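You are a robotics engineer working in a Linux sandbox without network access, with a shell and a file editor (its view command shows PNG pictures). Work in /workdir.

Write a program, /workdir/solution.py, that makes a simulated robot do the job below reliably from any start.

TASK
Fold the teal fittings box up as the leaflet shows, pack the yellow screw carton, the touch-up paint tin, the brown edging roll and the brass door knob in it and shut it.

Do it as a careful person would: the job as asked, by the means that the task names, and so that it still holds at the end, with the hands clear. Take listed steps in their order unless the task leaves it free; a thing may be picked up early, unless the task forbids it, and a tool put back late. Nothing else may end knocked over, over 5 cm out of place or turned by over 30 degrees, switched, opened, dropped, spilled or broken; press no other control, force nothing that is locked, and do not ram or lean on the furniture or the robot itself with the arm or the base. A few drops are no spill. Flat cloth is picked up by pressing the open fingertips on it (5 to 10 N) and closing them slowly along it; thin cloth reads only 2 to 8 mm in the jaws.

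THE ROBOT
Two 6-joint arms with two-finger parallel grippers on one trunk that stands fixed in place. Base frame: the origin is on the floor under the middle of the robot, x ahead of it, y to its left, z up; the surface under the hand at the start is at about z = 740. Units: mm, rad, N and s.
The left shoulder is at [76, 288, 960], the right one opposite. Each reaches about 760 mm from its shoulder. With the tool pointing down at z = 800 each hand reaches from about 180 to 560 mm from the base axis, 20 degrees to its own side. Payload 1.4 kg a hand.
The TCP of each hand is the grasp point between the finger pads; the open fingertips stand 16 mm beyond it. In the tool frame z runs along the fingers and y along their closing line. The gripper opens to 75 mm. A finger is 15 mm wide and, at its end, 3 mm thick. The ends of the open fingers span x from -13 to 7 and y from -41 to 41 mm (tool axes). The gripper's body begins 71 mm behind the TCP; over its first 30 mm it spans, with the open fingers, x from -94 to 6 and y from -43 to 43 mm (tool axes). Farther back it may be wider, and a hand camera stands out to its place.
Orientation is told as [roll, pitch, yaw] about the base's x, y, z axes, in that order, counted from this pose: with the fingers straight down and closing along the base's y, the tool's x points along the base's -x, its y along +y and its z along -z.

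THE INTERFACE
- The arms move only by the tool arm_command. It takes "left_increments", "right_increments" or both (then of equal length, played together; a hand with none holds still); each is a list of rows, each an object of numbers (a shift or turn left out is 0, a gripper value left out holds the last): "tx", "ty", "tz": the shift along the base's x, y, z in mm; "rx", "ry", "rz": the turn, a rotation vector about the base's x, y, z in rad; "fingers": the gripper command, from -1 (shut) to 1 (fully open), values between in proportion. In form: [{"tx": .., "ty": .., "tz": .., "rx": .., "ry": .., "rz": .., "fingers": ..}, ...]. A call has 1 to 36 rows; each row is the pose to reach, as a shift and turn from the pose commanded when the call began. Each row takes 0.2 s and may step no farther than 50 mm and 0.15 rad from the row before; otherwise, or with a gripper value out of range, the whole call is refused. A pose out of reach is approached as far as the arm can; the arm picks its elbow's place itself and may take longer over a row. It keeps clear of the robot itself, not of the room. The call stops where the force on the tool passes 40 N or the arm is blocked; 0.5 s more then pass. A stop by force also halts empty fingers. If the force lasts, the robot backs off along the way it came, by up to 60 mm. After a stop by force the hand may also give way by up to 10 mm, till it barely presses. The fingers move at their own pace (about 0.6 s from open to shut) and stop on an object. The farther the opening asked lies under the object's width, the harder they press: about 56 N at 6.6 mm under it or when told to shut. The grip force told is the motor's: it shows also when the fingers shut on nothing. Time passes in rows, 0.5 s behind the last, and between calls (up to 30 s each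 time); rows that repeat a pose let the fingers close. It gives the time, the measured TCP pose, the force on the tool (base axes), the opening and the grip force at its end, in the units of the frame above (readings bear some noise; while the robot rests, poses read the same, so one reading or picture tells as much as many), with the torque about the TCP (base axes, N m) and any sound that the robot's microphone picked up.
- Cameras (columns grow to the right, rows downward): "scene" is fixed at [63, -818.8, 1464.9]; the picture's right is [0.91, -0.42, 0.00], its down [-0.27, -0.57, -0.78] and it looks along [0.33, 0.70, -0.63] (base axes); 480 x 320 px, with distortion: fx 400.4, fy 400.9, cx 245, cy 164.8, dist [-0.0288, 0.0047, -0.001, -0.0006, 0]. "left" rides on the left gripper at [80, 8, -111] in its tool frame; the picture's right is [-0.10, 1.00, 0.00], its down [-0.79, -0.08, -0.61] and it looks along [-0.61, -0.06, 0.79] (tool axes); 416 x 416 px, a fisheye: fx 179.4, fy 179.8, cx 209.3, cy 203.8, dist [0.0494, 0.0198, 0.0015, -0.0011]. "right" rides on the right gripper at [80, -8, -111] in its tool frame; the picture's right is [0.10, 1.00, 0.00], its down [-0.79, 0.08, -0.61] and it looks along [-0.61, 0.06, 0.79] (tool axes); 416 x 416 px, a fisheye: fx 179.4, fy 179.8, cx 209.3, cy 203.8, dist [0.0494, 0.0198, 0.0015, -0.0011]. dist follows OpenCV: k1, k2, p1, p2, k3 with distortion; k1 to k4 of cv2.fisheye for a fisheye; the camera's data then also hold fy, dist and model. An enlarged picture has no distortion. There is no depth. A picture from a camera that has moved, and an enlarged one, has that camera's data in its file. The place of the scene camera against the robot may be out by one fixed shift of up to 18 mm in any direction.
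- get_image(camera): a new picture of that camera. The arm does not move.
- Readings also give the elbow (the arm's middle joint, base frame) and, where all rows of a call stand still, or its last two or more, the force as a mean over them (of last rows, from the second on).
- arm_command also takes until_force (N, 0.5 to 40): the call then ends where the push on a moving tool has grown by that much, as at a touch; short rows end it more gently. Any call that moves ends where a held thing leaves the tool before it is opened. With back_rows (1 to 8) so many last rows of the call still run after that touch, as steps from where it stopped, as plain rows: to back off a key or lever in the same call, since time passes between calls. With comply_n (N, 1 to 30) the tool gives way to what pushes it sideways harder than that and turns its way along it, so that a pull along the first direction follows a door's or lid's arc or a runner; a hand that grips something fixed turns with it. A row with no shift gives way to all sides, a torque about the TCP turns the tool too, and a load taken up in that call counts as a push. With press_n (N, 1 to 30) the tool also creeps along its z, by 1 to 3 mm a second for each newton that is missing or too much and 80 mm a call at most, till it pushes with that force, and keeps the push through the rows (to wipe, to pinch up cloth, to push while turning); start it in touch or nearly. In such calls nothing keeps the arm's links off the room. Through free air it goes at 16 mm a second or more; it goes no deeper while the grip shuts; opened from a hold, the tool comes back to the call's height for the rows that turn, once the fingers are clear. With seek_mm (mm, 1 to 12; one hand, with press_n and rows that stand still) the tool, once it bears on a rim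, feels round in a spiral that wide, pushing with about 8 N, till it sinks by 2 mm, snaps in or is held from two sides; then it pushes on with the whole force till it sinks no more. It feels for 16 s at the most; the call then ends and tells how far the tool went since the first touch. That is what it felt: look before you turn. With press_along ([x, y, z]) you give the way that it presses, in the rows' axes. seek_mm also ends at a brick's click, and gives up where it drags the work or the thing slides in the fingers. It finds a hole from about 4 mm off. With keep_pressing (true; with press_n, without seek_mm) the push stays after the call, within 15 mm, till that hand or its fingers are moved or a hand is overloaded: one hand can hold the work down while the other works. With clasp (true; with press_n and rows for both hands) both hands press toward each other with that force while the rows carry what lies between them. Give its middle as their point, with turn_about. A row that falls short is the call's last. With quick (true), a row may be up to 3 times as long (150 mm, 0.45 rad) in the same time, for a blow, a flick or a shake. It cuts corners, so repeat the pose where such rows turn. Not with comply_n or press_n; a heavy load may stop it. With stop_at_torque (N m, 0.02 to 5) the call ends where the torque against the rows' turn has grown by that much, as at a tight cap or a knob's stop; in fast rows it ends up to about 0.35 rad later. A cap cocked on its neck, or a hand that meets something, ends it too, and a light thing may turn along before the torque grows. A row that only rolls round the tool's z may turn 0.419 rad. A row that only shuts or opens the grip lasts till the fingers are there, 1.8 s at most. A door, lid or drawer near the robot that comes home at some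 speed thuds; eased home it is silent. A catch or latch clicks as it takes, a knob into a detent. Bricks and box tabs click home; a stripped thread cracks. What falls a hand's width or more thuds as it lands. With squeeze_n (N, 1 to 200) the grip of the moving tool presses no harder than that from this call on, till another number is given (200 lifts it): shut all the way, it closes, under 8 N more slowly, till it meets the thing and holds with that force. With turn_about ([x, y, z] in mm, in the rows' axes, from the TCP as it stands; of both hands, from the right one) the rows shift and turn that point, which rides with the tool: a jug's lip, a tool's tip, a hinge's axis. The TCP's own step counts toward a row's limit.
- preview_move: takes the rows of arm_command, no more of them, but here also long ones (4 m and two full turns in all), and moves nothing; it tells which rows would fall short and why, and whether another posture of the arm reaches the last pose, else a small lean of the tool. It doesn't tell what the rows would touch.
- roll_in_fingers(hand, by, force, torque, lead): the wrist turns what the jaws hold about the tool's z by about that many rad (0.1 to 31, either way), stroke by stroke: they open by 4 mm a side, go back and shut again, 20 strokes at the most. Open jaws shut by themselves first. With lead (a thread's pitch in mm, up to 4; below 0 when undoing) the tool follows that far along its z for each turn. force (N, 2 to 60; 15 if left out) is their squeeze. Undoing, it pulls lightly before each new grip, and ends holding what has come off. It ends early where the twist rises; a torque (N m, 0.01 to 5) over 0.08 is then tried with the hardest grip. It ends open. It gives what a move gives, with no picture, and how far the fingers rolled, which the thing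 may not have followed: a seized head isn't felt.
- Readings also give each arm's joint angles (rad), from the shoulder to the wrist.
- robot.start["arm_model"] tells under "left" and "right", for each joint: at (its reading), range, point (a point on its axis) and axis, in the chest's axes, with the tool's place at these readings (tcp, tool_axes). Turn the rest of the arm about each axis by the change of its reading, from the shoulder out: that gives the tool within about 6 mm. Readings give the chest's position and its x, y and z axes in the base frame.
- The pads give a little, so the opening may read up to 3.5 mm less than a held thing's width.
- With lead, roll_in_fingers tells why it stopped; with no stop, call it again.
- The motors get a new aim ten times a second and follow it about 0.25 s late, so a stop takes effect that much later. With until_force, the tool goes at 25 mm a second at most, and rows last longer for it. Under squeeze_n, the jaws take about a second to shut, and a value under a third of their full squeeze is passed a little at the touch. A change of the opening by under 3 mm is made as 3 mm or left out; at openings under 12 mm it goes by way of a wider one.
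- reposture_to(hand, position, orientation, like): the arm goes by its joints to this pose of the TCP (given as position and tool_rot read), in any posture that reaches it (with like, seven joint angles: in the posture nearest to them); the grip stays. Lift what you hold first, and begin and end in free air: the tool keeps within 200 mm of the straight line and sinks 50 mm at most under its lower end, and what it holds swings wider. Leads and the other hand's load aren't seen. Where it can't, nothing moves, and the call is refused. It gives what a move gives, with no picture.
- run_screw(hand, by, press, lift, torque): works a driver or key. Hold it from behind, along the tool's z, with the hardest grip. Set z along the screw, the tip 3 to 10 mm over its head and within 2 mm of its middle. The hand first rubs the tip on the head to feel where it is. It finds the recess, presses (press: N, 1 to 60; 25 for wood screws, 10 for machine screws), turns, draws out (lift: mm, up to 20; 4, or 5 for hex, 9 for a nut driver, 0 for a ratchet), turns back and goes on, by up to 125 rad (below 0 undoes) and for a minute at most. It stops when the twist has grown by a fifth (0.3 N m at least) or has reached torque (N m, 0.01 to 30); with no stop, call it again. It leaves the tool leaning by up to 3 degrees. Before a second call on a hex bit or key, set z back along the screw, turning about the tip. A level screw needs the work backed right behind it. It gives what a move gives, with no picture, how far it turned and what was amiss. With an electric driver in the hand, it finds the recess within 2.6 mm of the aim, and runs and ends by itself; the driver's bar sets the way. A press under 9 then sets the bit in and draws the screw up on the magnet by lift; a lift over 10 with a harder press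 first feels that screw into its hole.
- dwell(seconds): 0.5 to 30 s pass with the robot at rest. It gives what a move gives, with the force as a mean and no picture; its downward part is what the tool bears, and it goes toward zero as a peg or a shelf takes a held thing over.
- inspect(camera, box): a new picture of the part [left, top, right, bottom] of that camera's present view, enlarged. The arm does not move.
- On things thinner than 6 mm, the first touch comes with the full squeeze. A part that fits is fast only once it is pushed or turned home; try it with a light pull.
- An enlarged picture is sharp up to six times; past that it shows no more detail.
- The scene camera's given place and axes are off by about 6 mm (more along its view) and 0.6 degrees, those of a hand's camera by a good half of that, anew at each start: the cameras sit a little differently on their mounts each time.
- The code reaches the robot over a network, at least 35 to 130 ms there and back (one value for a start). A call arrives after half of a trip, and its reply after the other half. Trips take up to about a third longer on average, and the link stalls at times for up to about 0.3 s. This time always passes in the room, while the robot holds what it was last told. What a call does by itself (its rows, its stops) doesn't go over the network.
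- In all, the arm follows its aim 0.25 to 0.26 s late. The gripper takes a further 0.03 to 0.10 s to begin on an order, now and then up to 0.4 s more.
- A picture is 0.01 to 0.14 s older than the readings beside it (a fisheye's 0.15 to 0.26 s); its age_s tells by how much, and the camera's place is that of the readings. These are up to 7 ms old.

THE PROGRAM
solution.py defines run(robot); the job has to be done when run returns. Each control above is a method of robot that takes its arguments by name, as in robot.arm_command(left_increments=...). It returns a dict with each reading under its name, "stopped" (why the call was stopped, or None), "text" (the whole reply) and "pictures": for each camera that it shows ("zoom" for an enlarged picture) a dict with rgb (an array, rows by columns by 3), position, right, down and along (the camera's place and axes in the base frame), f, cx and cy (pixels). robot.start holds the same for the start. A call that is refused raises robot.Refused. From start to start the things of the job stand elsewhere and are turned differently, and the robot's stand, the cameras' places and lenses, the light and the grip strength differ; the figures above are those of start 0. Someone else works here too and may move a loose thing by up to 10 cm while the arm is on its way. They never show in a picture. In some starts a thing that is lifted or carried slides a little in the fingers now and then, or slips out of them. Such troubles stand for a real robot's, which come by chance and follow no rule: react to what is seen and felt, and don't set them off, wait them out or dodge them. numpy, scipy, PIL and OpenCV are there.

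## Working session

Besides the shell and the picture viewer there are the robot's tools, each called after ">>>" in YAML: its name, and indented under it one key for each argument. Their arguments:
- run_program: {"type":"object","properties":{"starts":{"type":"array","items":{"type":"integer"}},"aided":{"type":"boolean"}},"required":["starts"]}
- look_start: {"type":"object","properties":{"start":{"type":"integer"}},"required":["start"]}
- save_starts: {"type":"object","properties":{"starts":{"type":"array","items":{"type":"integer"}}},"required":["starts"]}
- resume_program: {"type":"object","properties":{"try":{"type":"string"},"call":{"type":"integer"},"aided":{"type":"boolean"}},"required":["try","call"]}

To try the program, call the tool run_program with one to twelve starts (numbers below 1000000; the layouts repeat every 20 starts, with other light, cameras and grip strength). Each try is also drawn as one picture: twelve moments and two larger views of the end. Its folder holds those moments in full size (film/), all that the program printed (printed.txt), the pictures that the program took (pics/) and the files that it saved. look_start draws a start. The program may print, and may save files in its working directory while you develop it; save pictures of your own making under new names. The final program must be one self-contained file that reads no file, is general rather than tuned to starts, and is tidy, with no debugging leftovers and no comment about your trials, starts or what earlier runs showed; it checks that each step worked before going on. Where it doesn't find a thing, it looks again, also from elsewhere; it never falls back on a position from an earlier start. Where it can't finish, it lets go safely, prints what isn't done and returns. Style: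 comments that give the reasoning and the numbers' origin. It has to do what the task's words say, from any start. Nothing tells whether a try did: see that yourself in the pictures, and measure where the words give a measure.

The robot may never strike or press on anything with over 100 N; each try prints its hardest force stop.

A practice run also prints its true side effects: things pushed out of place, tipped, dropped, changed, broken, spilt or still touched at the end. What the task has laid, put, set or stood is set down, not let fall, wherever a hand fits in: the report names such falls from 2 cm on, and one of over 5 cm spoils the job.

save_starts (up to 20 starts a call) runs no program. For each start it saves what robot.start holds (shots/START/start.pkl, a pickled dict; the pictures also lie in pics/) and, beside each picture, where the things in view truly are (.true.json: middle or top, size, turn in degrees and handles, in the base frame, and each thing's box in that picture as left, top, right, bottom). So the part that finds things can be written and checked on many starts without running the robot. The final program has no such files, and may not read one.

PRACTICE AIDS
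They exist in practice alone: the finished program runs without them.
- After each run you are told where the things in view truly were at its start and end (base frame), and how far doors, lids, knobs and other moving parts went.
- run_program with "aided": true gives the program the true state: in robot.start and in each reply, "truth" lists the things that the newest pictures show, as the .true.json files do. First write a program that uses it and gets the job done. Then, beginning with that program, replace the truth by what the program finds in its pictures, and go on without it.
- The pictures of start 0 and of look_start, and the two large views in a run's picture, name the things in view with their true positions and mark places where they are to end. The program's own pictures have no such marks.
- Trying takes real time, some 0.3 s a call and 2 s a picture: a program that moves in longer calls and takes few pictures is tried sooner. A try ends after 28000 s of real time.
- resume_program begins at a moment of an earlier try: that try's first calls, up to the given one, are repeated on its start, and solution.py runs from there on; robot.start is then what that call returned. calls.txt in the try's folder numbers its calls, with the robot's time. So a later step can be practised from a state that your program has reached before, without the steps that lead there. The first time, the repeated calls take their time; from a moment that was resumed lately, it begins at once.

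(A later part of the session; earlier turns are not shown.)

```bash
cd /workdir; sed -n 330,650p src/p8_job.py
```

```text
        self.rest(right)
        self.press(left, BASE_PRESS, 12)
        self.roll_front(right)
        clicks, pinch = self.motion.clicks, right.aim()
        self.lift_off(left)
        self.press(left, WALL_PRESS, 24)
        thickness = min(right.width, DOUBLE_WALL)
        # The pinch's friction holds the wall up, so it drops as the fingers open.  Should the tabs swing
        # past their slots, the fingers close again, but with so much play that they only guide the wall.
        self.move(right, Way(pinch, 15), hold=2)
        for play in (0.8, 0.2, 1.3, -0.4):
            if self.motion.clicks > clicks:
                break
            for newtons, gap in ((8, thickness + play), (24, 15)):
                self.move(left, self.way(WALL_PRESS, None, pressing(newtons)), hold=2)
                self.move(right, Way(pinch, gap), hold=2)
        self.move(right, [Way(pinch, 30), Way(pinch), Way(raised(pinch, 70))], squeeze=200)
        self.lift_off(left)
        self.locked = self.motion.clicks > clicks
        if self.locked:
            # A push right over the inner wall takes it all the way down.
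            self.press(left, shift(3, 0, -2) @ WALL_PRESS, 20)
            self.lift_off(left)
            self.loose = NONE_LOOSE
            for part, angle in LOCKED.items():
                self.eyes.expect(part, angle, 0.3)
            self.eyes.rigid.update(LOCKED)
        self.look()

    def form_front(self):
        # A side that leans out holds its ear too high for the wall to go over it; a grip sets it upright.
        for side in BOTH:
            if self.box.angles[SIDE_NEXT_TO[side]] < 81:
                self.take_hold(self.side_grips(side))
        if self.total(FRONT) < 110 and apply(panel_frame('inner wall', self.box.angles), [-178.7, 0, 0])[2] < 42:
            self.curl_front()
        else:
            self.lock_front()

    def working_on_back(self, lid_angles):
        self.loose = Loose(BACK, list(itertools.product(range(0, 91, 9), lid_angles)))

    def raise_back(self):
        self.bring(CLOSING_PLACE, [back_options(self.box.angles)], holder=RIGHT)
        holder = self.hold_for(back_options(self.box.angles))
        arm, choice = self.best(back_options(self.box.angles), holder.aim())
        entry = face_grip('left wing', self.box.angles, self.box.angles['left wing'], 20, *choice)
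        self.hover(arm, backed(entry, 40), 30)
        self.move(arm, self.way(entry), step=12)
        self.working_on_back((0, 10, 20, 30))
        self.crease(arm, lambda total: back_grip(self.box.angles, total, *choice), self.total(BACK), BACK_LIFT, 35, HOLD_SECONDS)
        for part in BACK:
            self.eyes.expect(part, 16, 5)
        self.look()

    def swing_lid(self):
        """One hand pushes the lid.  The other first keeps the box from sliding, then tucks the flap in past the wall."""
        left, right = self.arms[LEFT], self.arms[RIGHT]
        if self.wing_caught:
            for side in BOTH:
                self.take_hold(self.side_grips(side))
            self.wing_caught = False
        if self.total(BACK) < 120:
            self.bring(CLOSING_PLACE, shutting_needs(self.box.angles))
        self.rest(left)
        self.hover(right, shift(-15, 0, 30) @ BACKSTOP, 0)
        self.move(right, self.ways([shift(-10, 0, 0) @ BACKSTOP, BACKSTOP]), step=10)
        start, angles = self.total(BACK), self.box.angles
        self.hover(left, shift(35, 0, 25 * (start > 110)) @ lid_push(start, angles), 0)

        def lid(total, push=NO_PUSH):
            return self.way(lid_push(max(total, start), angles), None, push)

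        self.working_on_back(range(0, 91, 10))
        forward = -2 * (angles['lid'] > BENT_FROM), 0, 0        # what the short lever takes
        self.move(left, [lid(total, forward) for total in sweep(start, 144, 6) if total >= start] + [lid(150)], step=15)
        if norm(left.lag()) > 16:
            self.move(left, [lid(total) for total in sweep(150, 60, 6)], step=15)
            self.wing_caught = True
            raise Trouble('a wing is caught on the side')
        if start < 150:
            for part, angle in zip(BACK, (89, 58)):
                self.eyes.expect(part, angle, 4)
        self.move(right, self.ways([shift(-15, 0, 0) @ BACKSTOP, flap_push(-110, 85)]), step=15, hold=1)
        self.tuck_flap(lid)

    def tuck_flap(self, lid):
        """Push the flap in while it is still above the wall, and bring it down inside with the lid."""
        left, right = self.arms[LEFT], self.arms[RIGHT]
        self.glance(right)
        # Too hard a push would slide the box, so it gets deeper only if the flap has landed on the wall.
        for u in (-56, -51, -46):
            self.motion.move({left: lid(159), right: self.way(flap_push(-92, 76))}, step=12)
            for arm in (left, right):
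                self.motion.settle(arm)
            self.move(right, self.way(flap_push(u, 76)), step=6)
            self.motion.move({left: lid(171), right: self.way(flap_push(u - 4, 62))}, step=3)
            if left.lag()[2] < 6:
                return self.move(right, self.ways([flap_push(-90, 70), flap_push(-110, 110)]), step=15)
        raise Trouble('the flap is caught on the wall')

    def shut(self):
        left, right = self.arms[LEFT], self.arms[RIGHT]
        if self.total(BACK) < TUCKED_FROM:
            self.swing_lid()
        else:
            self.hover(left, raised(LID_PRESS, 35), 0)
            self.working_on_back(range(0, 91, 10))
        self.move(left, [self.way(LID_PRESS), self.way(LID_PRESS, None, pressing(6))], step=5)
        # Only friction holds the lid: it follows a finger that leaves fast, and stays under one that leaves slowly.
        self.move(left, [self.way(LID_PRESS, None, pressing(newtons)) for newtons in range(5, -1, -1)], hold=2)
        self.move(left, Way(raised(left.aim(), 16)), step=1.5)
        self.lift_off(left)
        for part in BACK:
            self.eyes.expect(part, 90, 2)
        for arm in (right, left):
            self.rest(arm)
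        self.look()

    # ------------------------------------------------------------ the things

    def spot_things(self, views):
        """Look all over the table for the things whose place isn't known."""
        points = ground(MAP_X, MAP_Y, 0)
        allowed = (self.room.distance(points) > 15) & (self.room.inside_edge(points) > 0)
        if self.locked:
            card = np.ones(allowed.shape, np.uint8)
            card[cell_of(self.box.points())] = 0
            allowed &= CELL * distance_transform_edt(card) > 12
        for name, thing in THINGS.items():
            if name not in self.room.things and name not in self.packed:
                place = spot(thing, views, allowed & (self.room.distance(points, self.room.things) > 6))
                if place is not None:
                    self.room.things[name] = place

    def slot_place(self, name):
        return np.array([*apply(self.box.pose, [*THINGS[name].slot, 0])[:2], self.box.place[2] + 90])

    def is_inside(self, place):
        return self.locked and (abs(apply(np.linalg.inv(self.box.pose), [*place[:2], TABLE])[:2]) < INSIDE).all()

    def sighting(self, name, view, near):
        """How clearly the thing shows near a place (1 is just enough), and where."""
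        thing = THINGS[name]
        mark, floor = (thing.boxed, CARD) if self.is_inside(near) else (thing.near, 0)
        place, contrast = pinpoint(mark, view, near, floor)
        place[2] = near[2] + (place[2] - near[2] + 90) % 180 - 90
        return contrast / mark.least, place

    def locate(self, name, arm, near):
        """Make sure by a picture from this hand that the thing is near a place."""
        view = self.picture(arm)
        self.eyes.admit([view])
        clearness, place = self.sighting(name, view, near)
        self.room.things.pop(name, None)
        if clearness < 1:
            raise Trouble('it is not where it should be')
        self.room.things[name] = place
        return place

    def find_thing(self, name):
        """Look into the box and over the table, with one hand and then with the other as well."""
        views = []
        for arm in sorted(self.arms.values(), key=lambda arm: -arm.side * THINGS[name].slot[1]):
            self.rest(self.other(arm))
            if self.locked:
                self.travel(arm, self.view_pose(arm, apply(self.box.pose, [0, 0, 20])), 75)
                view = self.picture(arm)
                self.eyes.track([view], 5)
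                for clearness, place in sorted((self.sighting(name, view, self.slot_place(other)) for other in THINGS),
                                               key=lambda found: -found[0]):
                    if clearness > 1 and self.is_inside(place) and all(
                            norm((place - self.slot_place(other))[:2]) > 30 for other in self.packed):
                        self.room.things[name] = place
                        return
            views += self.tour(arm, HIGH_VIEWS)
            self.eyes.admit(views)
            self.spot_things(views)
            if name in self.room.things:
                return
        raise Trouble('it is not to be seen')

    def others(self, name):
        return [other for other in self.room.things if other != name]

    def pick_choices(self, name, packing):
        card = apply(np.linalg.inv(table_pose(*self.room.things[name])), self.box.points())
        return pick_options(THINGS[name], card, packing)

    def packing_grip(self, name):
        return self.choose(self.pick_choices(name, True), self.room.things[name], things=self.others(name))

    def pick(self, name, option):
        arm, (grip, width), expected = self.arms[option.side], option.choice, self.room.things[name]
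        self.rest(self.other(arm))
        self.travel(arm, table_pose(*expected) @ raised(grip, 65), option.gap)
        place = self.locate(name, arm, expected)
        if norm((place - expected)[:2]) > 22:
            raise Trouble('it has been moved')
        pose = table_pose(*place) @ grip
        self.move(arm, Way(raised(pose, 32)))
        self.motion.settle(arm)
        self.move(arm, Way(pose), step=12)
        self.move(arm, Way(pose, 0), hold=6, squeeze=THING_SQUEEZE)
        # A thing that has fallen on its side is narrower, and still fits under the lid.
        if not EMPTY_BELOW < arm.width < width + 4:
            raise Trouble(f'the fingers read {arm.width:.1f} mm, not its width')
        self.carried = arm, name, grip

    def put(self, pose, gap):
        """Set the carried thing down from right over its place, and take the hand away upward."""
        arm = self.carried[0]
        self.motion.settle(arm)
        self.move(arm, Way(pose), step=8, hold=1)
        if arm.width < EMPTY_BELOW:
            raise Trouble('it has slipped out of the fingers')
        self.carried = None
        self.move(arm, [Way(pose, gap), Way(pose), Way(pose), Way(raised(pose, 50)), Way(raised(pose, 70), 75)],
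                  step=12, squeeze=200)

    def is_parked(self, name):
        if name not in self.room.things:
            return False
        return abs(self.room.things[name][1]) > 360 and self.packing_grip(name)[1] > -5

    def parking_plan(self, name, option):
        """The score of the best parking spot for this grip, the grip and the spot."""
        start, others = self.room.things[name], self.others(name)
        spots = ground(np.arange(340, 521, 20), np.arange(400, 521, 20) * option.side, 0).reshape(-1, 3)
        # The thing is set down with the fingers facing away from the arm's foot, as is easiest to take it again.
        facing = np.arctan2(-option.choice.pose[1, 0], -option.choice.pose[0, 0])
        turn = np.degrees(np.arctan2(spots[:, 1] - FOOT * option.side, spots[:, 0] - 60) - facing) - start[2]
        spots[:, 2] = start[2] + (turn + 180) % 360 - 180
        paths = np.linspace(start, spots, 7)
        margins = np.min([self.rate(option, paths.reshape(-1, 3)).reshape(7, -1).min(0),
                          self.rate(option, [start], others).repeat(len(spots)), self.room.inside_edge(spots) - 50,
                          self.room.distance(spots, others) - 65, self.room.distance(spots) - 85,
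                          self.room.bare[cell_of(spots)] - 25], 0)
        scores = np.minimum(margins, 15) - norm(spots[:, :2] - start[:2]) / 25
        return scores.max(), option, spots[scores.argmax()]

    def park(self, name):
        """The box needs the middle of the table, so the thing waits at the side; it is carried as low as it can be."""
        if name not in self.room.things:
            return self.find_thing(name)
        start, others = self.room.things[name], self.others(name)
        choices = [option for option in self.pick_choices(name, False) if self.rate(option, [start], others)[0] > -20]
        if not choices:
            raise Trouble('it is out of reach')
        _, option, goal = max((self.parking_plan(name, option) for option in choices), key=lambda plan: plan[0])
        arm, grip = self.arms[option.side], option.choice.pose
        self.pick(name, option)
        path, card = np.linspace(self.room.things[name], goal, 12), self.box.points()
        crossed = card[norm(card[:, None, :2] - path[:, :2]).min(1) < 40, 2].max(initial=TABLE) - TABLE
        height = max(crossed + 9, 9 if self.room.distance(path[1:], others).min() > 45 else 42)
        self.move(arm, [Way(pose) for pose in raised(table_pose(*path.T) @ grip, height)], step=20)
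        self.put(table_pose(*goal) @ grip, 75)
        self.locate(name, arm, goal)

    def pack(self, name):
        if name not in self.room.things:
            return self.find_thing(name)
        thing, (option, rating) = THINGS[name], self.packing_grip(name)
        place = self.room.things[name]
        # A thing that has fallen into the box is left there if it lies in its place or can't be got at.
        if not self.is_inside(place) or (norm((place - self.slot_place(name))[:2]) > 10 and rating > -10):
            if rating < -10:
                return self.park(name)
            slots = slot_options(thing, self.box.angles, option.side)
            self.bring(CLOSING_PLACE, [slots])
            arm, slot = self.best(slots)
            self.pick(name, option)
            self.hover(arm, raised(slot, 62), None)
            self.put(self.box.pose @ slot, thing.width + 9)
            self.locate(name, arm, self.slot_place(name))
        del self.room.things[name]
        self.packed.append(name)

    # ------------------------------------------------------------ all of it

    def steps(self):
        """What is to be done, in order: its name, the test that it is done, a step toward it and how many steps it may take."""
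        yield 'finding the box', lambda: self.room.charted, lambda: self.spot_things(self.survey()), 3
        for name in THINGS:
            yield f'moving the {name} aside', partial(self.is_parked, name), partial(self.park, name), 5
        # The first side has to be raised where the blank lies; from then on it is a handle.
        for part in sorted(SIDES, key=lambda part: -self.choose(prise_options(part, FLAT))[1]):
            yield f'folding the {part} up', partial(self.is_folded, part), \
                partial(self.raise_panel, part, SIDES_PLACE, SIDES), 20
        for side in BOTH:
            for part in EARS[side]:
                yield f'folding the {part} in', partial(self.is_folded, part), partial(self.fold_ear, part, side), 5
        yield 'locking the front wall', lambda: self.locked, self.form_front, 8
        for part in LID_FLAPS:
            yield f'folding the {part} in', partial(self.is_folded, part), \
                partial(self.raise_panel, part, LID_PLACE, LID_FLAPS), 20
        yield 'raising the back wall', lambda: self.total(BACK) >= 13, self.raise_back, 4
        for name in THINGS:
            yield f'packing the {name}', lambda name=name: name in self.packed, partial(self.pack, name), 6
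        yield 'shutting the lid', lambda: self.total(BACK) >= 176, self.shut, 6


def run(robot):
    job = Job(robot)
    steps = job.steps()
    try:
        for step in steps:
            job.until(*step)
        print('The box is folded, packed and shut.')
    except GiveUp as step:
        print('Not done:', ', '.join([str(step)] + [name for name, *_ in steps]))
    for _ in range(3):
        try:
            return job.release_all()
        except Trouble as trouble:
            print(f'letting go: {trouble}')
```

```bash
cd /workdir; ls runs | tail -15; ls runs/077_start153; cat dev/odd.py; cat dev/devlog.py; grep -n -v '^  ' runs/077_start153/full.txt | head -5; wc runs/077_start153/full.txt
```

```text
074_start2
075_start134
076_start139
077_start141
077_start142
077_start144
077_start145
077_start147
077_start149
077_start150
077_start152
077_start153
077_start154
077_start158
077_start159
calls.txt
ck.pkl
film
film.png
full.txt
jl.pkl
pics
printed.txt
solution.py
tracks.pkl
import sys,glob,re,numpy as np
f=glob.glob(f'/workdir/runs/{sys.argv[1]}*/full.txt' if len(sys.argv[1])==3 else f'/workdir/runs/{sys.argv[1]}/full.txt')[0]
seq=[]
for l in open(f):
    m=re.match(r'(\d+) (\S+) ([lr]) (\S+) lag (\S+) F (\S+) w(\S+)(.*)',l)
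    if m:
        lag,F=(np.array(x.split(','),float) for x in m.group(5,6))
        pressing=re.match('prise|press|roll_front|lock_front',m[2]) or F[2]>10 and abs(F[:2]).max()<8
        if np.linalg.norm(lag)>8.5 or (np.linalg.norm(F)>14 and not pressing): print(l.strip()[:120])
    m=re.match(r'(\d+) see look<(\w+)\S* (\w+) (\S+) at \S+ by (\S+) err \S+(.*)',l)
    if m: seq.append(f"{m[1]}:{m[6].strip().replace(' ','') or m[2]}"+(f'[by {m[5]}]' if abs(np.array(m[5].split(','),float)).max()>7 else ''))
    m=re.match(r'(\d+) pinpoint \S+<(\w+) \S+ off (\S+) (\S+)',l)
    if m: seq.append(f'{m[2]}({m[3]};{m[4]})')
print(' '.join(seq))

# ======== dev harness (not part of the final program)
import pickle, sys, os, time, glob
np.set_printoptions(precision=1,suppress=True,linewidth=200,legacy='1.25')
CFG=dict(resume=None,override=False,stop=None,verbose=True,troubles=99)
N=[0]; SPENT={}; JL=[]; TRUTH={}; TRACKS=[]; CK={}; JOB=[]; PICS={}; LAST={}
SHORT={p:''.join(w[0] for w in p.split()) for p in CREASES}; SHORT.update({'lid':'lid','flap':'flap'})
def note_truth(r):
    for t in r.get('truth',[]):
        TRUTH[t['name'].replace('teal fittings box ','').replace('lid wing','wing').replace('lid flap','flap')]=(N[0],t)
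def tang(p): return TRUTH[p][1]['now'] if p in TRUTH else np.nan
def tplace():
    if 'teal fittings box' not in TRUTH: return np.full(3,np.nan)
    b=TRUTH['teal fittings box'][1]; return np.array([*b['centre'][:2],(b['yaw']+270)%360-180])
def say(*a):
    if CFG['verbose']: print(N[0],*a)
    with open('full.txt','a') as f: print(N[0],*a,file=f)
def quiet(*a):
    with open('full.txt','a') as f: print(N[0],*a,file=f)
def ints(x): return ','.join('%.0f'%v for v in x)
def caller():
    f=sys._getframe(2); names=[]
    while f:
        if f.f_code.co_name not in('call','send','move','_logged','<listcomp>','until','run','_until','_run','<genexpr>','_track','_picture'): names.append(f.f_code.co_name)
        if f.f_code.co_name=='run': break
        f=f.f_back
    return '<'.join(names[:3])
_call=Motion.call
def _logged(self,name,**kw):
    t0=time.time(); q0={s:a.joints for s,a in self.arms.items()}
    r=_call(self,name,**kw); N[0]+=1; SPENT[name]=SPENT.get(name,np.zeros(2))+[1,time.time()-t0]; LAST['t']=r.get('t',LAST.get('t'))
    for a in self.arms.values():
        if a.name+'_increments' in kw: JL.append((N[0],caller(),a.side,q0[a.side],a.joints,a.wanted,solve(a.side,a.command),a.sense.copy(),a.push.copy(),len(kw[a.name+'_increments'])))
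    pass; note_truth(r); LAST['r']=r
    odd=[l for l in r['text'].split('\n') if l and not l.startswith(('stops so far','t:','left_','right_','chest','left joints','right joints'))]
    if name=='arm_command' and JOB:
        j=JOB[0]; inv=np.linalg.inv(j.box.pose)
        for a in self.arms.values():
            if a.name+'_increments' in kw or r['stopped'] or norm(a.push)>1:
                quiet(caller(),a.name[0],ints(apply(inv,a.aim()[:3,3])),'lag',ints(inv[:3,:3]@a.lag()),'F',ints(inv[:3,:3]@r[a.name+'_contact_force']),'w%.1f'%a.width,
                      ' '.join(f'{SHORT[p]}{tang(p)}' for p in (j.loose.creases if j.loose else ()) if TRUTH.get(p,(0,))[0]==N[0]))
        if odd: say('!!',caller(),[o[:70] for o in odd]); quiet(odd)
    return r
Motion.call=_logged
_vinit=View.__init__
def _view(self,picture,gains,arm=None):
    _vinit(self,picture,gains,arm); self.n=N[0]
    PICS[N[0]]=(dict(picture),gains,arm and (arm.side,arm.joints.copy(),arm.sense.copy()),{k:v[1] for k,v in TRUTH.items()})
View.__init__=_view
_agr=Eyes.agrees
def _agrees(self,views):
    LAST['tally']=sum(v.outline_tally(self.box) for v in views); LAST['box']=self.box; return _agr(self,views) or CFG['override']
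Eyes.agrees=_agrees
_track0=Eyes.track
def _track(self,views,slack,loose=NONE_LOOSE):
    rec=dict(n=N[0],state=self.state.copy(),cov=self.covariance.copy(),views=[v.n for v in views],slack=slack,loose=loose and (loose.creases,np.array(loose.choices)),
             truth={p:tang(p) for p in CREASES},tplace=tplace(),who=caller()); before=self.box.place
    ok=_track0(self,views,slack,loose); rec['after']=self.state.copy(); TRACKS.append(rec)
    tally=LAST['tally']; B=LAST['box']; A=B.angles
    bad=[p for p in CREASES if abs(A[p]-tang(p))>(6 if p not in FRONT+BACK else 12) and TRUTH[p][0]>=views[0].n]
    show=[p for p in CREASES if p in bad or (loose and p in loose.creases)]
    (say if bad or not ok else quiet)('see',rec['who'],'OK' if ok else 'NO',ints(tally),'at',ints(B.place),'by',ints(B.place-before),'err',ints(B.place-tplace()),
        *[f'{SHORT[p]} {A[p]:.0f}/{tang(p)}'+'*'*(p in bad) for p in show])
    if CFG['override']:
        for p in bad: self.expect(p,tang(p),2)
        return True
    return ok
Eyes.track=_track
def dump(j):
    plain=lambda o,skip=():{k:v for k,v in vars(o).items() if k not in skip}
    return pickle.dumps(dict(arms={s:plain(a) for s,a in j.arms.items()},clicks=j.motion.clicks,state=j.eyes.state,cov=j.eyes.covariance,room=plain(j.room,("arms",)),
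        job=plain(j,('motion','arms','eyes','room','scene','loose','carried')),loose=j.loose and tuple(j.loose),scene=PICS[0],truth=TRUTH))
def restore(j,blob):
    d=pickle.loads(blob)
    for s,a in j.arms.items(): vars(a).update(d['arms'][s])
    j.motion.clicks=d['clicks']; j.eyes.state,j.eyes.covariance=d['state'],d['cov']; j.eyes.publish(); vars(j.room).update(d['room']); vars(j).update(d['job'])
    j.loose=Loose(*d['loose']) if d['loose'] else NONE_LOOSE; TRUTH.update(d['truth']); j.room.arms=j.arms; j.room.barred=[]
    if j.locked:
        for p,a in LOCKED.items(): j.eyes.expect(p,a,0.3)
        j.eyes.rigid.update(LOCKED)
    j.eyes.rigid-={p for p in LID_FLAPS if j.box.angles[p]>4}
class Halt(BaseException): pass
_until0=Job.until
def _until(self,what,done,step,tries):
    if LAST.get('skip'):
        if what!=LAST['skip']: return
        LAST['skip']=None
    if CFG['stop'] and CFG['stop'] in what: CK[N[0]]=(what,dump(self)); raise Halt
    def stepped():
        CK[N[0]]=(what,dump(self)); quiet('--',what,LAST.get('t'))
        try: step()
        except Trouble as t:
            say('TROUBLE',what,t); CFG['troubles']-=1
            if CFG['troubles']<=0: raise Halt
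            raise
    _until0(self,what,done,stepped,tries)
Job.until=_until
_jinit=Job.__init__
def _init(self,robot):
    note_truth(robot.start)
    if CFG['resume']:
        run,call=CFG['resume']; what,blob=pickle.load(open(glob.glob(f'/workdir/runs/{run}_*/ck.pkl' if len(run)==3 else f'/workdir/runs/{run}/ck.pkl')[0],'rb'))[call]
        robot.start.setdefault('pictures',{}); robot.start['pictures']={'scene':pickle.loads(blob)['scene'][0]}
        _jinit(self,robot); restore(self,blob); N[0]=call; LAST['skip']=what
    else: _jinit(self,robot)
    JOB.append(self)
Job.__init__=_init
_pin0=pinpoint
def pinpoint(mark,view,near,floor=0):
    p,c=_pin0(mark,view,near,floor)
    if caller().split('<')[0]!='spot': quiet('pinpoint',caller(),ints(p),'off',ints((p-near)[:2]),'%.2f'%c)
    return p,c
_run=run
def run(robot):
    t0=time.time()
    try: _run(robot)
    except Halt: print('halted')
    finally:
        print('calls',N[0],'real',round(time.time()-t0),'sim',LAST['t'],{k[:5]:ints(v) for k,v in SPENT.items()},'truth',' '.join(f'{SHORT[p]}{tang(p)}' for p in CREASES) if TRUTH else '')
        pickle.dump(CK,open('ck.pkl','wb')); pickle.dump(JL,open('jl.pkl','wb')); pickle.dump((TRACKS,PICS),open('tracks.pkl','wb'))
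1:0 -- finding the box None
2:3 travel<travel<rest r -90,-430,120 lag 1,-2,-2 F -1,3,1 w74.9 
3:4 travel<travel<tour l -60,230,190 lag 1,1,-2 F 1,-1,-0 w74.9 
4:6 travel<travel<tour l 40,150,160 lag 0,1,-1 F -5,2,-1 w74.9 
5:8 travel<travel<tour l 90,260,160 lag -0,1,-0 F 3,-0,-0 w74.9 
  977 10127 73429 runs/077_start153/full.txt
```

```bash
cd /workdir; grep -n -e ' -- ' -e ' see ' -e TROUBLE -e '!!' runs/077_start153/full.txt | cut -c1-190 | sed -n '60,220p'
```

```text
351:344 -- locking the front wall 616.7
354:349 see glance<hover<press OK 97,1 at 464,34,37 by -1,-0,-0 err 3,-9,-1 wt 34/56.6* iw 61/33.3*
360:354 see glance<hover<roll_front OK 232,0 at 464,34,37 by -0,-0,0 err 3,-9,-1 wt 33/56.5* iw 62/33.2*
391:371 see glance<hover<press OK 73,0 at 469,36,37 by 5,2,0 err 5,-9,-1 wt 55/73.3* iw 122/98.5*
425:397 see look<lock_front<form_front OK 428,0 at 467,33,37 by -1,-2,-1 err 3,-9,-0 fw 89/89.0 wt 51/74.3* iw 75/96.8* rfe 83/89.5*
426:397 -- locking the front wall 696.9
429:400 see glance<hover<press OK 161,1 at 466,33,37 by -1,-0,0 err 2,-9,-0 wt 48/74.3* iw 72/96.8* rfe 83/89.5*
435:405 see glance<hover<roll_front NO 120,61 at 467,32,37 by 1,-2,0 err 3,-10,0 fw 89/52.4* iw 73/59.9*
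436:407 see glance<hover<roll_front NO 338,50 at 466,32,37 by -0,-1,-0 err 2,-10,-0 fw 86/52.4* iw 76/59.9*
437:407 TROUBLE locking the front wall the box has moved
447:420 see find_box<recover OK 639,34 at 467,38,36 by 1,5,-0 err 4,-9,-1 fw 75/52.1* iw 76/59.8*
448:420 -- locking the front wall 744.3
450:422 see glance<hover<press OK 95,1 at 463,37,36 by -4,-1,-0 err -0,-10,-1 fw 72/52.1* iw 77/59.8*
457:428 see glance<hover<roll_front OK 171,4 at 456,30,37 by -6,-8,1 err -7,-17,-0 fw 68/52.1* iw 79/59.8*
486:442 !! roll_front<lock_front<form_front ['stopped in row 1 (right hand): the force on the tool passed its limit ']
488:442 TROUBLE locking the front wall stopped in row 1 (right hand): the force on the tool passed its limit at 40 N (the readings are from after the stop); the commanded pose is now the mea
497:457 see find_box<recover OK 704,3 at 460,36,37 by 3,7,0 err 5,-8,-1 fw 53/52.7 wt 46/55.6 iw 76/59.0*
498:457 -- locking the front wall 802.4
500:459 see glance<hover<press OK 109,2 at 459,36,37 by -1,-1,0 err 4,-8,-1 iw 77/59.0*
507:465 see glance<hover<roll_front OK 233,0 at 458,35,37 by -1,-0,0 err 3,-9,-1 wt 41/55.5* iw 77/59.0*
526:476 see glance<hover<press OK 67,0 at 459,33,37 by 1,-2,0 err 5,-10,-1 wt 55/70.8* iw 122/109.3*
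532:480 !! lock_front<form_front<stepped ['heard: click, click']
538:484 see glance<hover<press OK 83,0 at 459,33,37 by -0,-1,0 err 6,-9,-1 wt 55/91.0* iw 122/88.1*
544:492 see look<lock_front<form_front OK 414,0 at 457,34,37 by -2,1,-0 err 4,-8,-1
545:492 -- folding the left wing in 849.8
548:495 see glance<hover<take_hold OK 118,0 at 458,34,37 by 0,-0,0 err 5,-8,-1
552:501 see look<bring<raise_panel OK 450,0 at 308,-63,45 by 3,-3,-0 err 3,-6,-1
556:505 see glance<hover<prise OK 104,0 at 310,-65,45 by 2,-2,0 err 6,-8,-1
564:515 see look<raise_panel<stepped OK 395,0 at 306,-63,45 by -4,2,0 err 3,-7,-1 lw 8/9.0
565:515 -- folding the left wing in 895.9
567:517 see glance<hover<prise OK 102,0 at 307,-64,45 by 1,-1,0 err 4,-8,-1
576:528 see look<raise_panel<stepped OK 391,0 at 306,-64,45 by -2,-0,-0 err 3,-7,-0 lw 23/23.6
577:528 -- folding the left wing in 911.2
579:530 see glance<hover<fold OK 103,0 at 307,-65,45 by 1,-0,0 err 4,-8,-0
588:541 see look<raise_panel<stepped OK 401,0 at 307,-66,45 by 0,-2,-0 err 3,-7,-0 lw 46/46.3
589:541 -- folding the left wing in 926.4
592:544 see glance<hover<fold OK 92,0 at 309,-66,45 by 1,-0,0 err 5,-7,0
600:555 see look<raise_panel<stepped OK 480,0 at 311,-66,45 by 2,1,0 err 4,-7,-1 lw 88/86.1
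601:555 -- folding the right wing in 975.6
603:557 see glance<hover<prise OK 93,0 at 310,-64,45 by -1,2,-0 err 3,-5,-1
609:565 see look<raise_panel<stepped OK 499,0 at 311,-66,45 by 2,-2,0 err 3,-6,-1 rw 8/8.9
610:565 -- folding the right wing in 988.8
612:567 see glance<hover<prise OK 91,0 at 310,-64,45 by -1,2,-0 err 2,-4,-1
619:576 see look<raise_panel<stepped OK 495,0 at 311,-67,45 by 1,-2,0 err 3,-7,-1 rw 21/21.1
620:576 -- folding the right wing in 1002.0
622:578 see glance<hover<fold OK 72,0 at 311,-65,45 by -1,2,-0 err 3,-5,-1
629:587 see look<raise_panel<stepped OK 474,0 at 310,-67,45 by -0,-1,0 err 3,-7,-1 rw 49/46.4
630:587 -- folding the right wing in 1016.0
632:589 see glance<hover<take_hold OK 85,0 at 310,-67,45 by 0,-0,0 err 3,-7,-1
636:595 see look<bring<raise_panel OK 394,5 at 307,-88,52 by 2,2,-0 err 4,-5,-1
639:598 see glance<hover<fold OK 51,0 at 305,-87,52 by -2,1,-0 err 2,-3,-1
648:610 see look<raise_panel<stepped OK 419,0 at 302,-86,51 by -3,1,-1 err 3,-7,-1 rw 87/86.3
649:610 -- folding the flap in 1077.0
652:613 see glance<hover<prise OK 113,1 at 303,-84,51 by 2,2,-0 err 4,-5,-1
658:621 see look<raise_panel<stepped OK 366,0 at 303,-85,51 by 0,-1,0 err 3,-7,-1 flap 10/8.3
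659:621 -- folding the flap in 1094.4
661:623 see glance<hover<prise OK 111,2 at 304,-83,51 by 0,1,0 err 4,-5,-1
668:632 see look<raise_panel<stepped OK 365,1 at 302,-86,51 by -2,-2,0 err 3,-7,-1 flap 20/20.4
669:632 -- folding the flap in 1107.7
671:634 see glance<hover<fold OK 122,0 at 303,-86,51 by 1,-1,0 err 4,-7,-1
679:644 see look<raise_panel<stepped OK 417,1 at 302,-88,51 by -1,-2,-0 err 3,-8,-1 flap 53/46.1*
680:644 -- folding the flap in 1122.5
682:646 see glance<hover<fold OK 152,0 at 303,-88,51 by 1,-1,-0 err 4,-8,-1
691:658 see look<raise_panel<stepped OK 387,0 at 300,-89,51 by -3,-0,-0 err 3,-8,-0 flap 86/86.6
692:658 -- raising the back wall 1149.8
695:661 see glance<hover<take_hold OK 62,0 at 300,-88,51 by 0,1,1 err 3,-7,0
699:667 see look<bring<raise_back OK 399,2 at 386,-9,45 by 1,1,-0 err 5,-6,-1
702:669 see glance<hover<raise_back OK 89,1 at 387,-12,45 by 1,-3,1 err 6,-9,-1
713:678 see look<raise_back<stepped NO 239,87 at 378,-2,45 by -9,10,-1 err 8,-3,-2 bw 9/0.2 lid 38/24.1*
714:678 TROUBLE raising the back wall the box does not look as expected
722:690 see find_box<recover OK 707,2 at 376,-6,45 by -12,6,-0 err 4,-8,-1 bw 10/9.2 lid 23/24.0
723:690 -- packing the screw carton 1216.7
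731:698 see glance<hover<pack OK 106,7 at 376,-7,45 by 1,-1,0 err 4,-9,-1
737:703 -- packing the paint tin 1236.9
745:711 see glance<hover<pack OK 104,1 at 377,-7,45 by 1,-1,-0 err 5,-9,-1
751:716 -- packing the edging roll 1258.5
760:725 see glance<hover<pack OK 103,1 at 374,-6,45 by -3,1,-1 err 2,-8,-1
766:730 -- packing the door knob 1281.6
773:737 see glance<hover<pack OK 95,0 at 376,-5,45 by 2,1,0 err 4,-7,-1
779:742 -- shutting the lid 1301.2
782:745 see glance<hover<take_hold OK 96,0 at 377,-7,46 by 1,-2,1 err 5,-9,-0
786:751 see look<bring<swing_lid OK 314,5 at 388,-4,45 by -12,6,-0 err 4,-9,-0
790:755 see glance<hover<swing_lid OK 153,1 at 389,1,44 by 0,4,-1 err 5,-4,-1
793:758 see glance<hover<swing_lid OK 180,16 at 389,-2,43 by 0,-3,-1 err 5,-7,-2
797:761 TROUBLE shutting the lid a wing is caught on the side
806:774 see find_box<recover OK 715,0 at 379,-5,54 by -11,-3,12 err 4,-8,-1 bw 9/9.1 lid 39/39.8
807:774 -- shutting the lid 1377.8
809:776 see glance<hover<take_hold OK 95,2 at 379,-5,54 by 0,-0,0 err 4,-8,-1
815:782 see glance<hover<take_hold OK 110,0 at 377,-2,55 by -1,3,0 err 5,-7,-0
820:787 see glance<hover<swing_lid OK 148,0 at 379,-2,54 by 1,0,-1 err 5,-7,-1
823:790 see glance<hover<swing_lid OK 66,3 at 382,-5,55 by 3,-2,1 err 10,0,0
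826:792 TROUBLE shutting the lid a wing is caught on the side
835:805 see find_box<recover OK 774,1 at 371,-18,63 by -11,-14,8 err 5,-8,-1 bw 18/16.2 lid 39/40.9
836:805 -- shutting the lid 1451.0
838:807 see glance<hover<take_hold OK 120,1 at 370,-22,64 by -1,-4,1 err 4,-12,-0
844:813 see glance<hover<take_hold OK 98,0 at 369,-17,64 by -1,5,-0 err 5,-9,-0
849:818 see glance<hover<take_hold OK 161,0 at 371,-16,63 by 2,1,-1 err 5,-8,-1
853:824 see look<bring<swing_lid OK 377,0 at 377,-6,53 by -8,4,1 err 4,-8,-1
856:827 see glance<hover<swing_lid OK 152,0 at 375,-5,53 by -1,1,-0 err 2,-7,-1
859:830 see glance<hover<swing_lid OK 62,7 at 383,-1,53 by 7,4,0 err 13,3,-1 bw 16/-0.0* lid 39/51.8*
862:832 TROUBLE shutting the lid a wing is caught on the side
871:845 see find_box<recover OK 776,1 at 367,-17,63 by -16,-16,10 err 4,-8,-1 bw 16/14.9 lid 38/40.7
872:845 -- shutting the lid 1540.3
874:847 see glance<hover<take_hold OK 145,1 at 367,-20,64 by -1,-3,1 err 4,-11,-0
880:853 see glance<hover<take_hold OK 95,0 at 366,-17,64 by -0,3,-0 err 4,-9,-1
885:858 see glance<hover<take_hold OK 159,0 at 370,-15,63 by 4,2,-1 err 5,-8,-1
889:864 see look<bring<swing_lid OK 368,0 at 376,-6,53 by -9,4,1 err 4,-9,-1
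892:867 see glance<hover<swing_lid OK 150,0 at 375,-6,53 by -1,-0,0 err 3,-8,-1
895:870 see glance<hover<swing_lid NO 66,8 at 383,-2,54 by 9,4,1 err 13,4,-1 bw 15/-0.0* lid 38/50.2*
896:872 see glance<hover<swing_lid OK 263,10 at 374,-14,54 by -1,-8,0 err 4,-8,-1 flap 97/86.7*
899:874 TROUBLE shutting the lid a wing is caught on the side
908:887 see find_box<recover OK 802,1 at 368,-20,62 by -6,-6,8 err 4,-9,-1 bw 20/17.5 lid 38/41.1
909:887 -- shutting the lid 1630.4
911:889 see glance<hover<take_hold OK 73,4 at 367,-20,62 by -1,-0,0 err 3,-9,-1
917:895 see glance<hover<take_hold OK 96,4 at 366,-19,62 by -1,2,-0 err 4,-9,-1
922:900 see glance<hover<take_hold OK 153,0 at 368,-17,62 by 2,2,-1 err 4,-8,-0
926:906 see look<bring<swing_lid OK 407,0 at 379,-4,53 by -6,6,1 err 5,-8,-1
929:909 see glance<hover<swing_lid OK 156,0 at 377,-4,53 by -1,-0,-0 err 3,-8,-1
932:912 see glance<hover<swing_lid NO 63,8 at 380,-3,53 by 3,1,0 err 6,-7,-1
933:914 see glance<hover<swing_lid OK 303,7 at 379,-4,53 by 1,0,0 err 5,-8,-1
936:916 TROUBLE shutting the lid a wing is caught on the side
945:929 see find_box<recover OK 762,1 at 368,-14,63 by -11,-10,10 err 5,-9,-2 bw 20/20.2 lid 40/41.1
946:929 -- shutting the lid 1714.9
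948:931 see glance<hover<take_hold OK 129,0 at 367,-15,64 by -1,-1,0 err 4,-10,-1
954:937 see glance<hover<take_hold OK 95,1 at 368,-14,64 by 1,1,0 err 4,-9,-1
959:942 see glance<hover<take_hold OK 129,0 at 372,-12,63 by 4,2,-0 err 6,-8,-1
963:948 see look<bring<swing_lid OK 410,0 at 377,-6,54 by -8,4,1 err 4,-9,-0
966:951 see glance<hover<swing_lid OK 148,0 at 376,-5,53 by -1,1,-0 err 3,-8,-1
969:954 see glance<hover<swing_lid NO 64,12 at 377,-7,53 by 0,-2,-0 err 4,-10,-1
970:956 see glance<hover<swing_lid OK 310,11 at 377,-6,53 by 0,-1,-0 err 4,-9,-1
973:958 TROUBLE shutting the lid a wing is caught on the side
```

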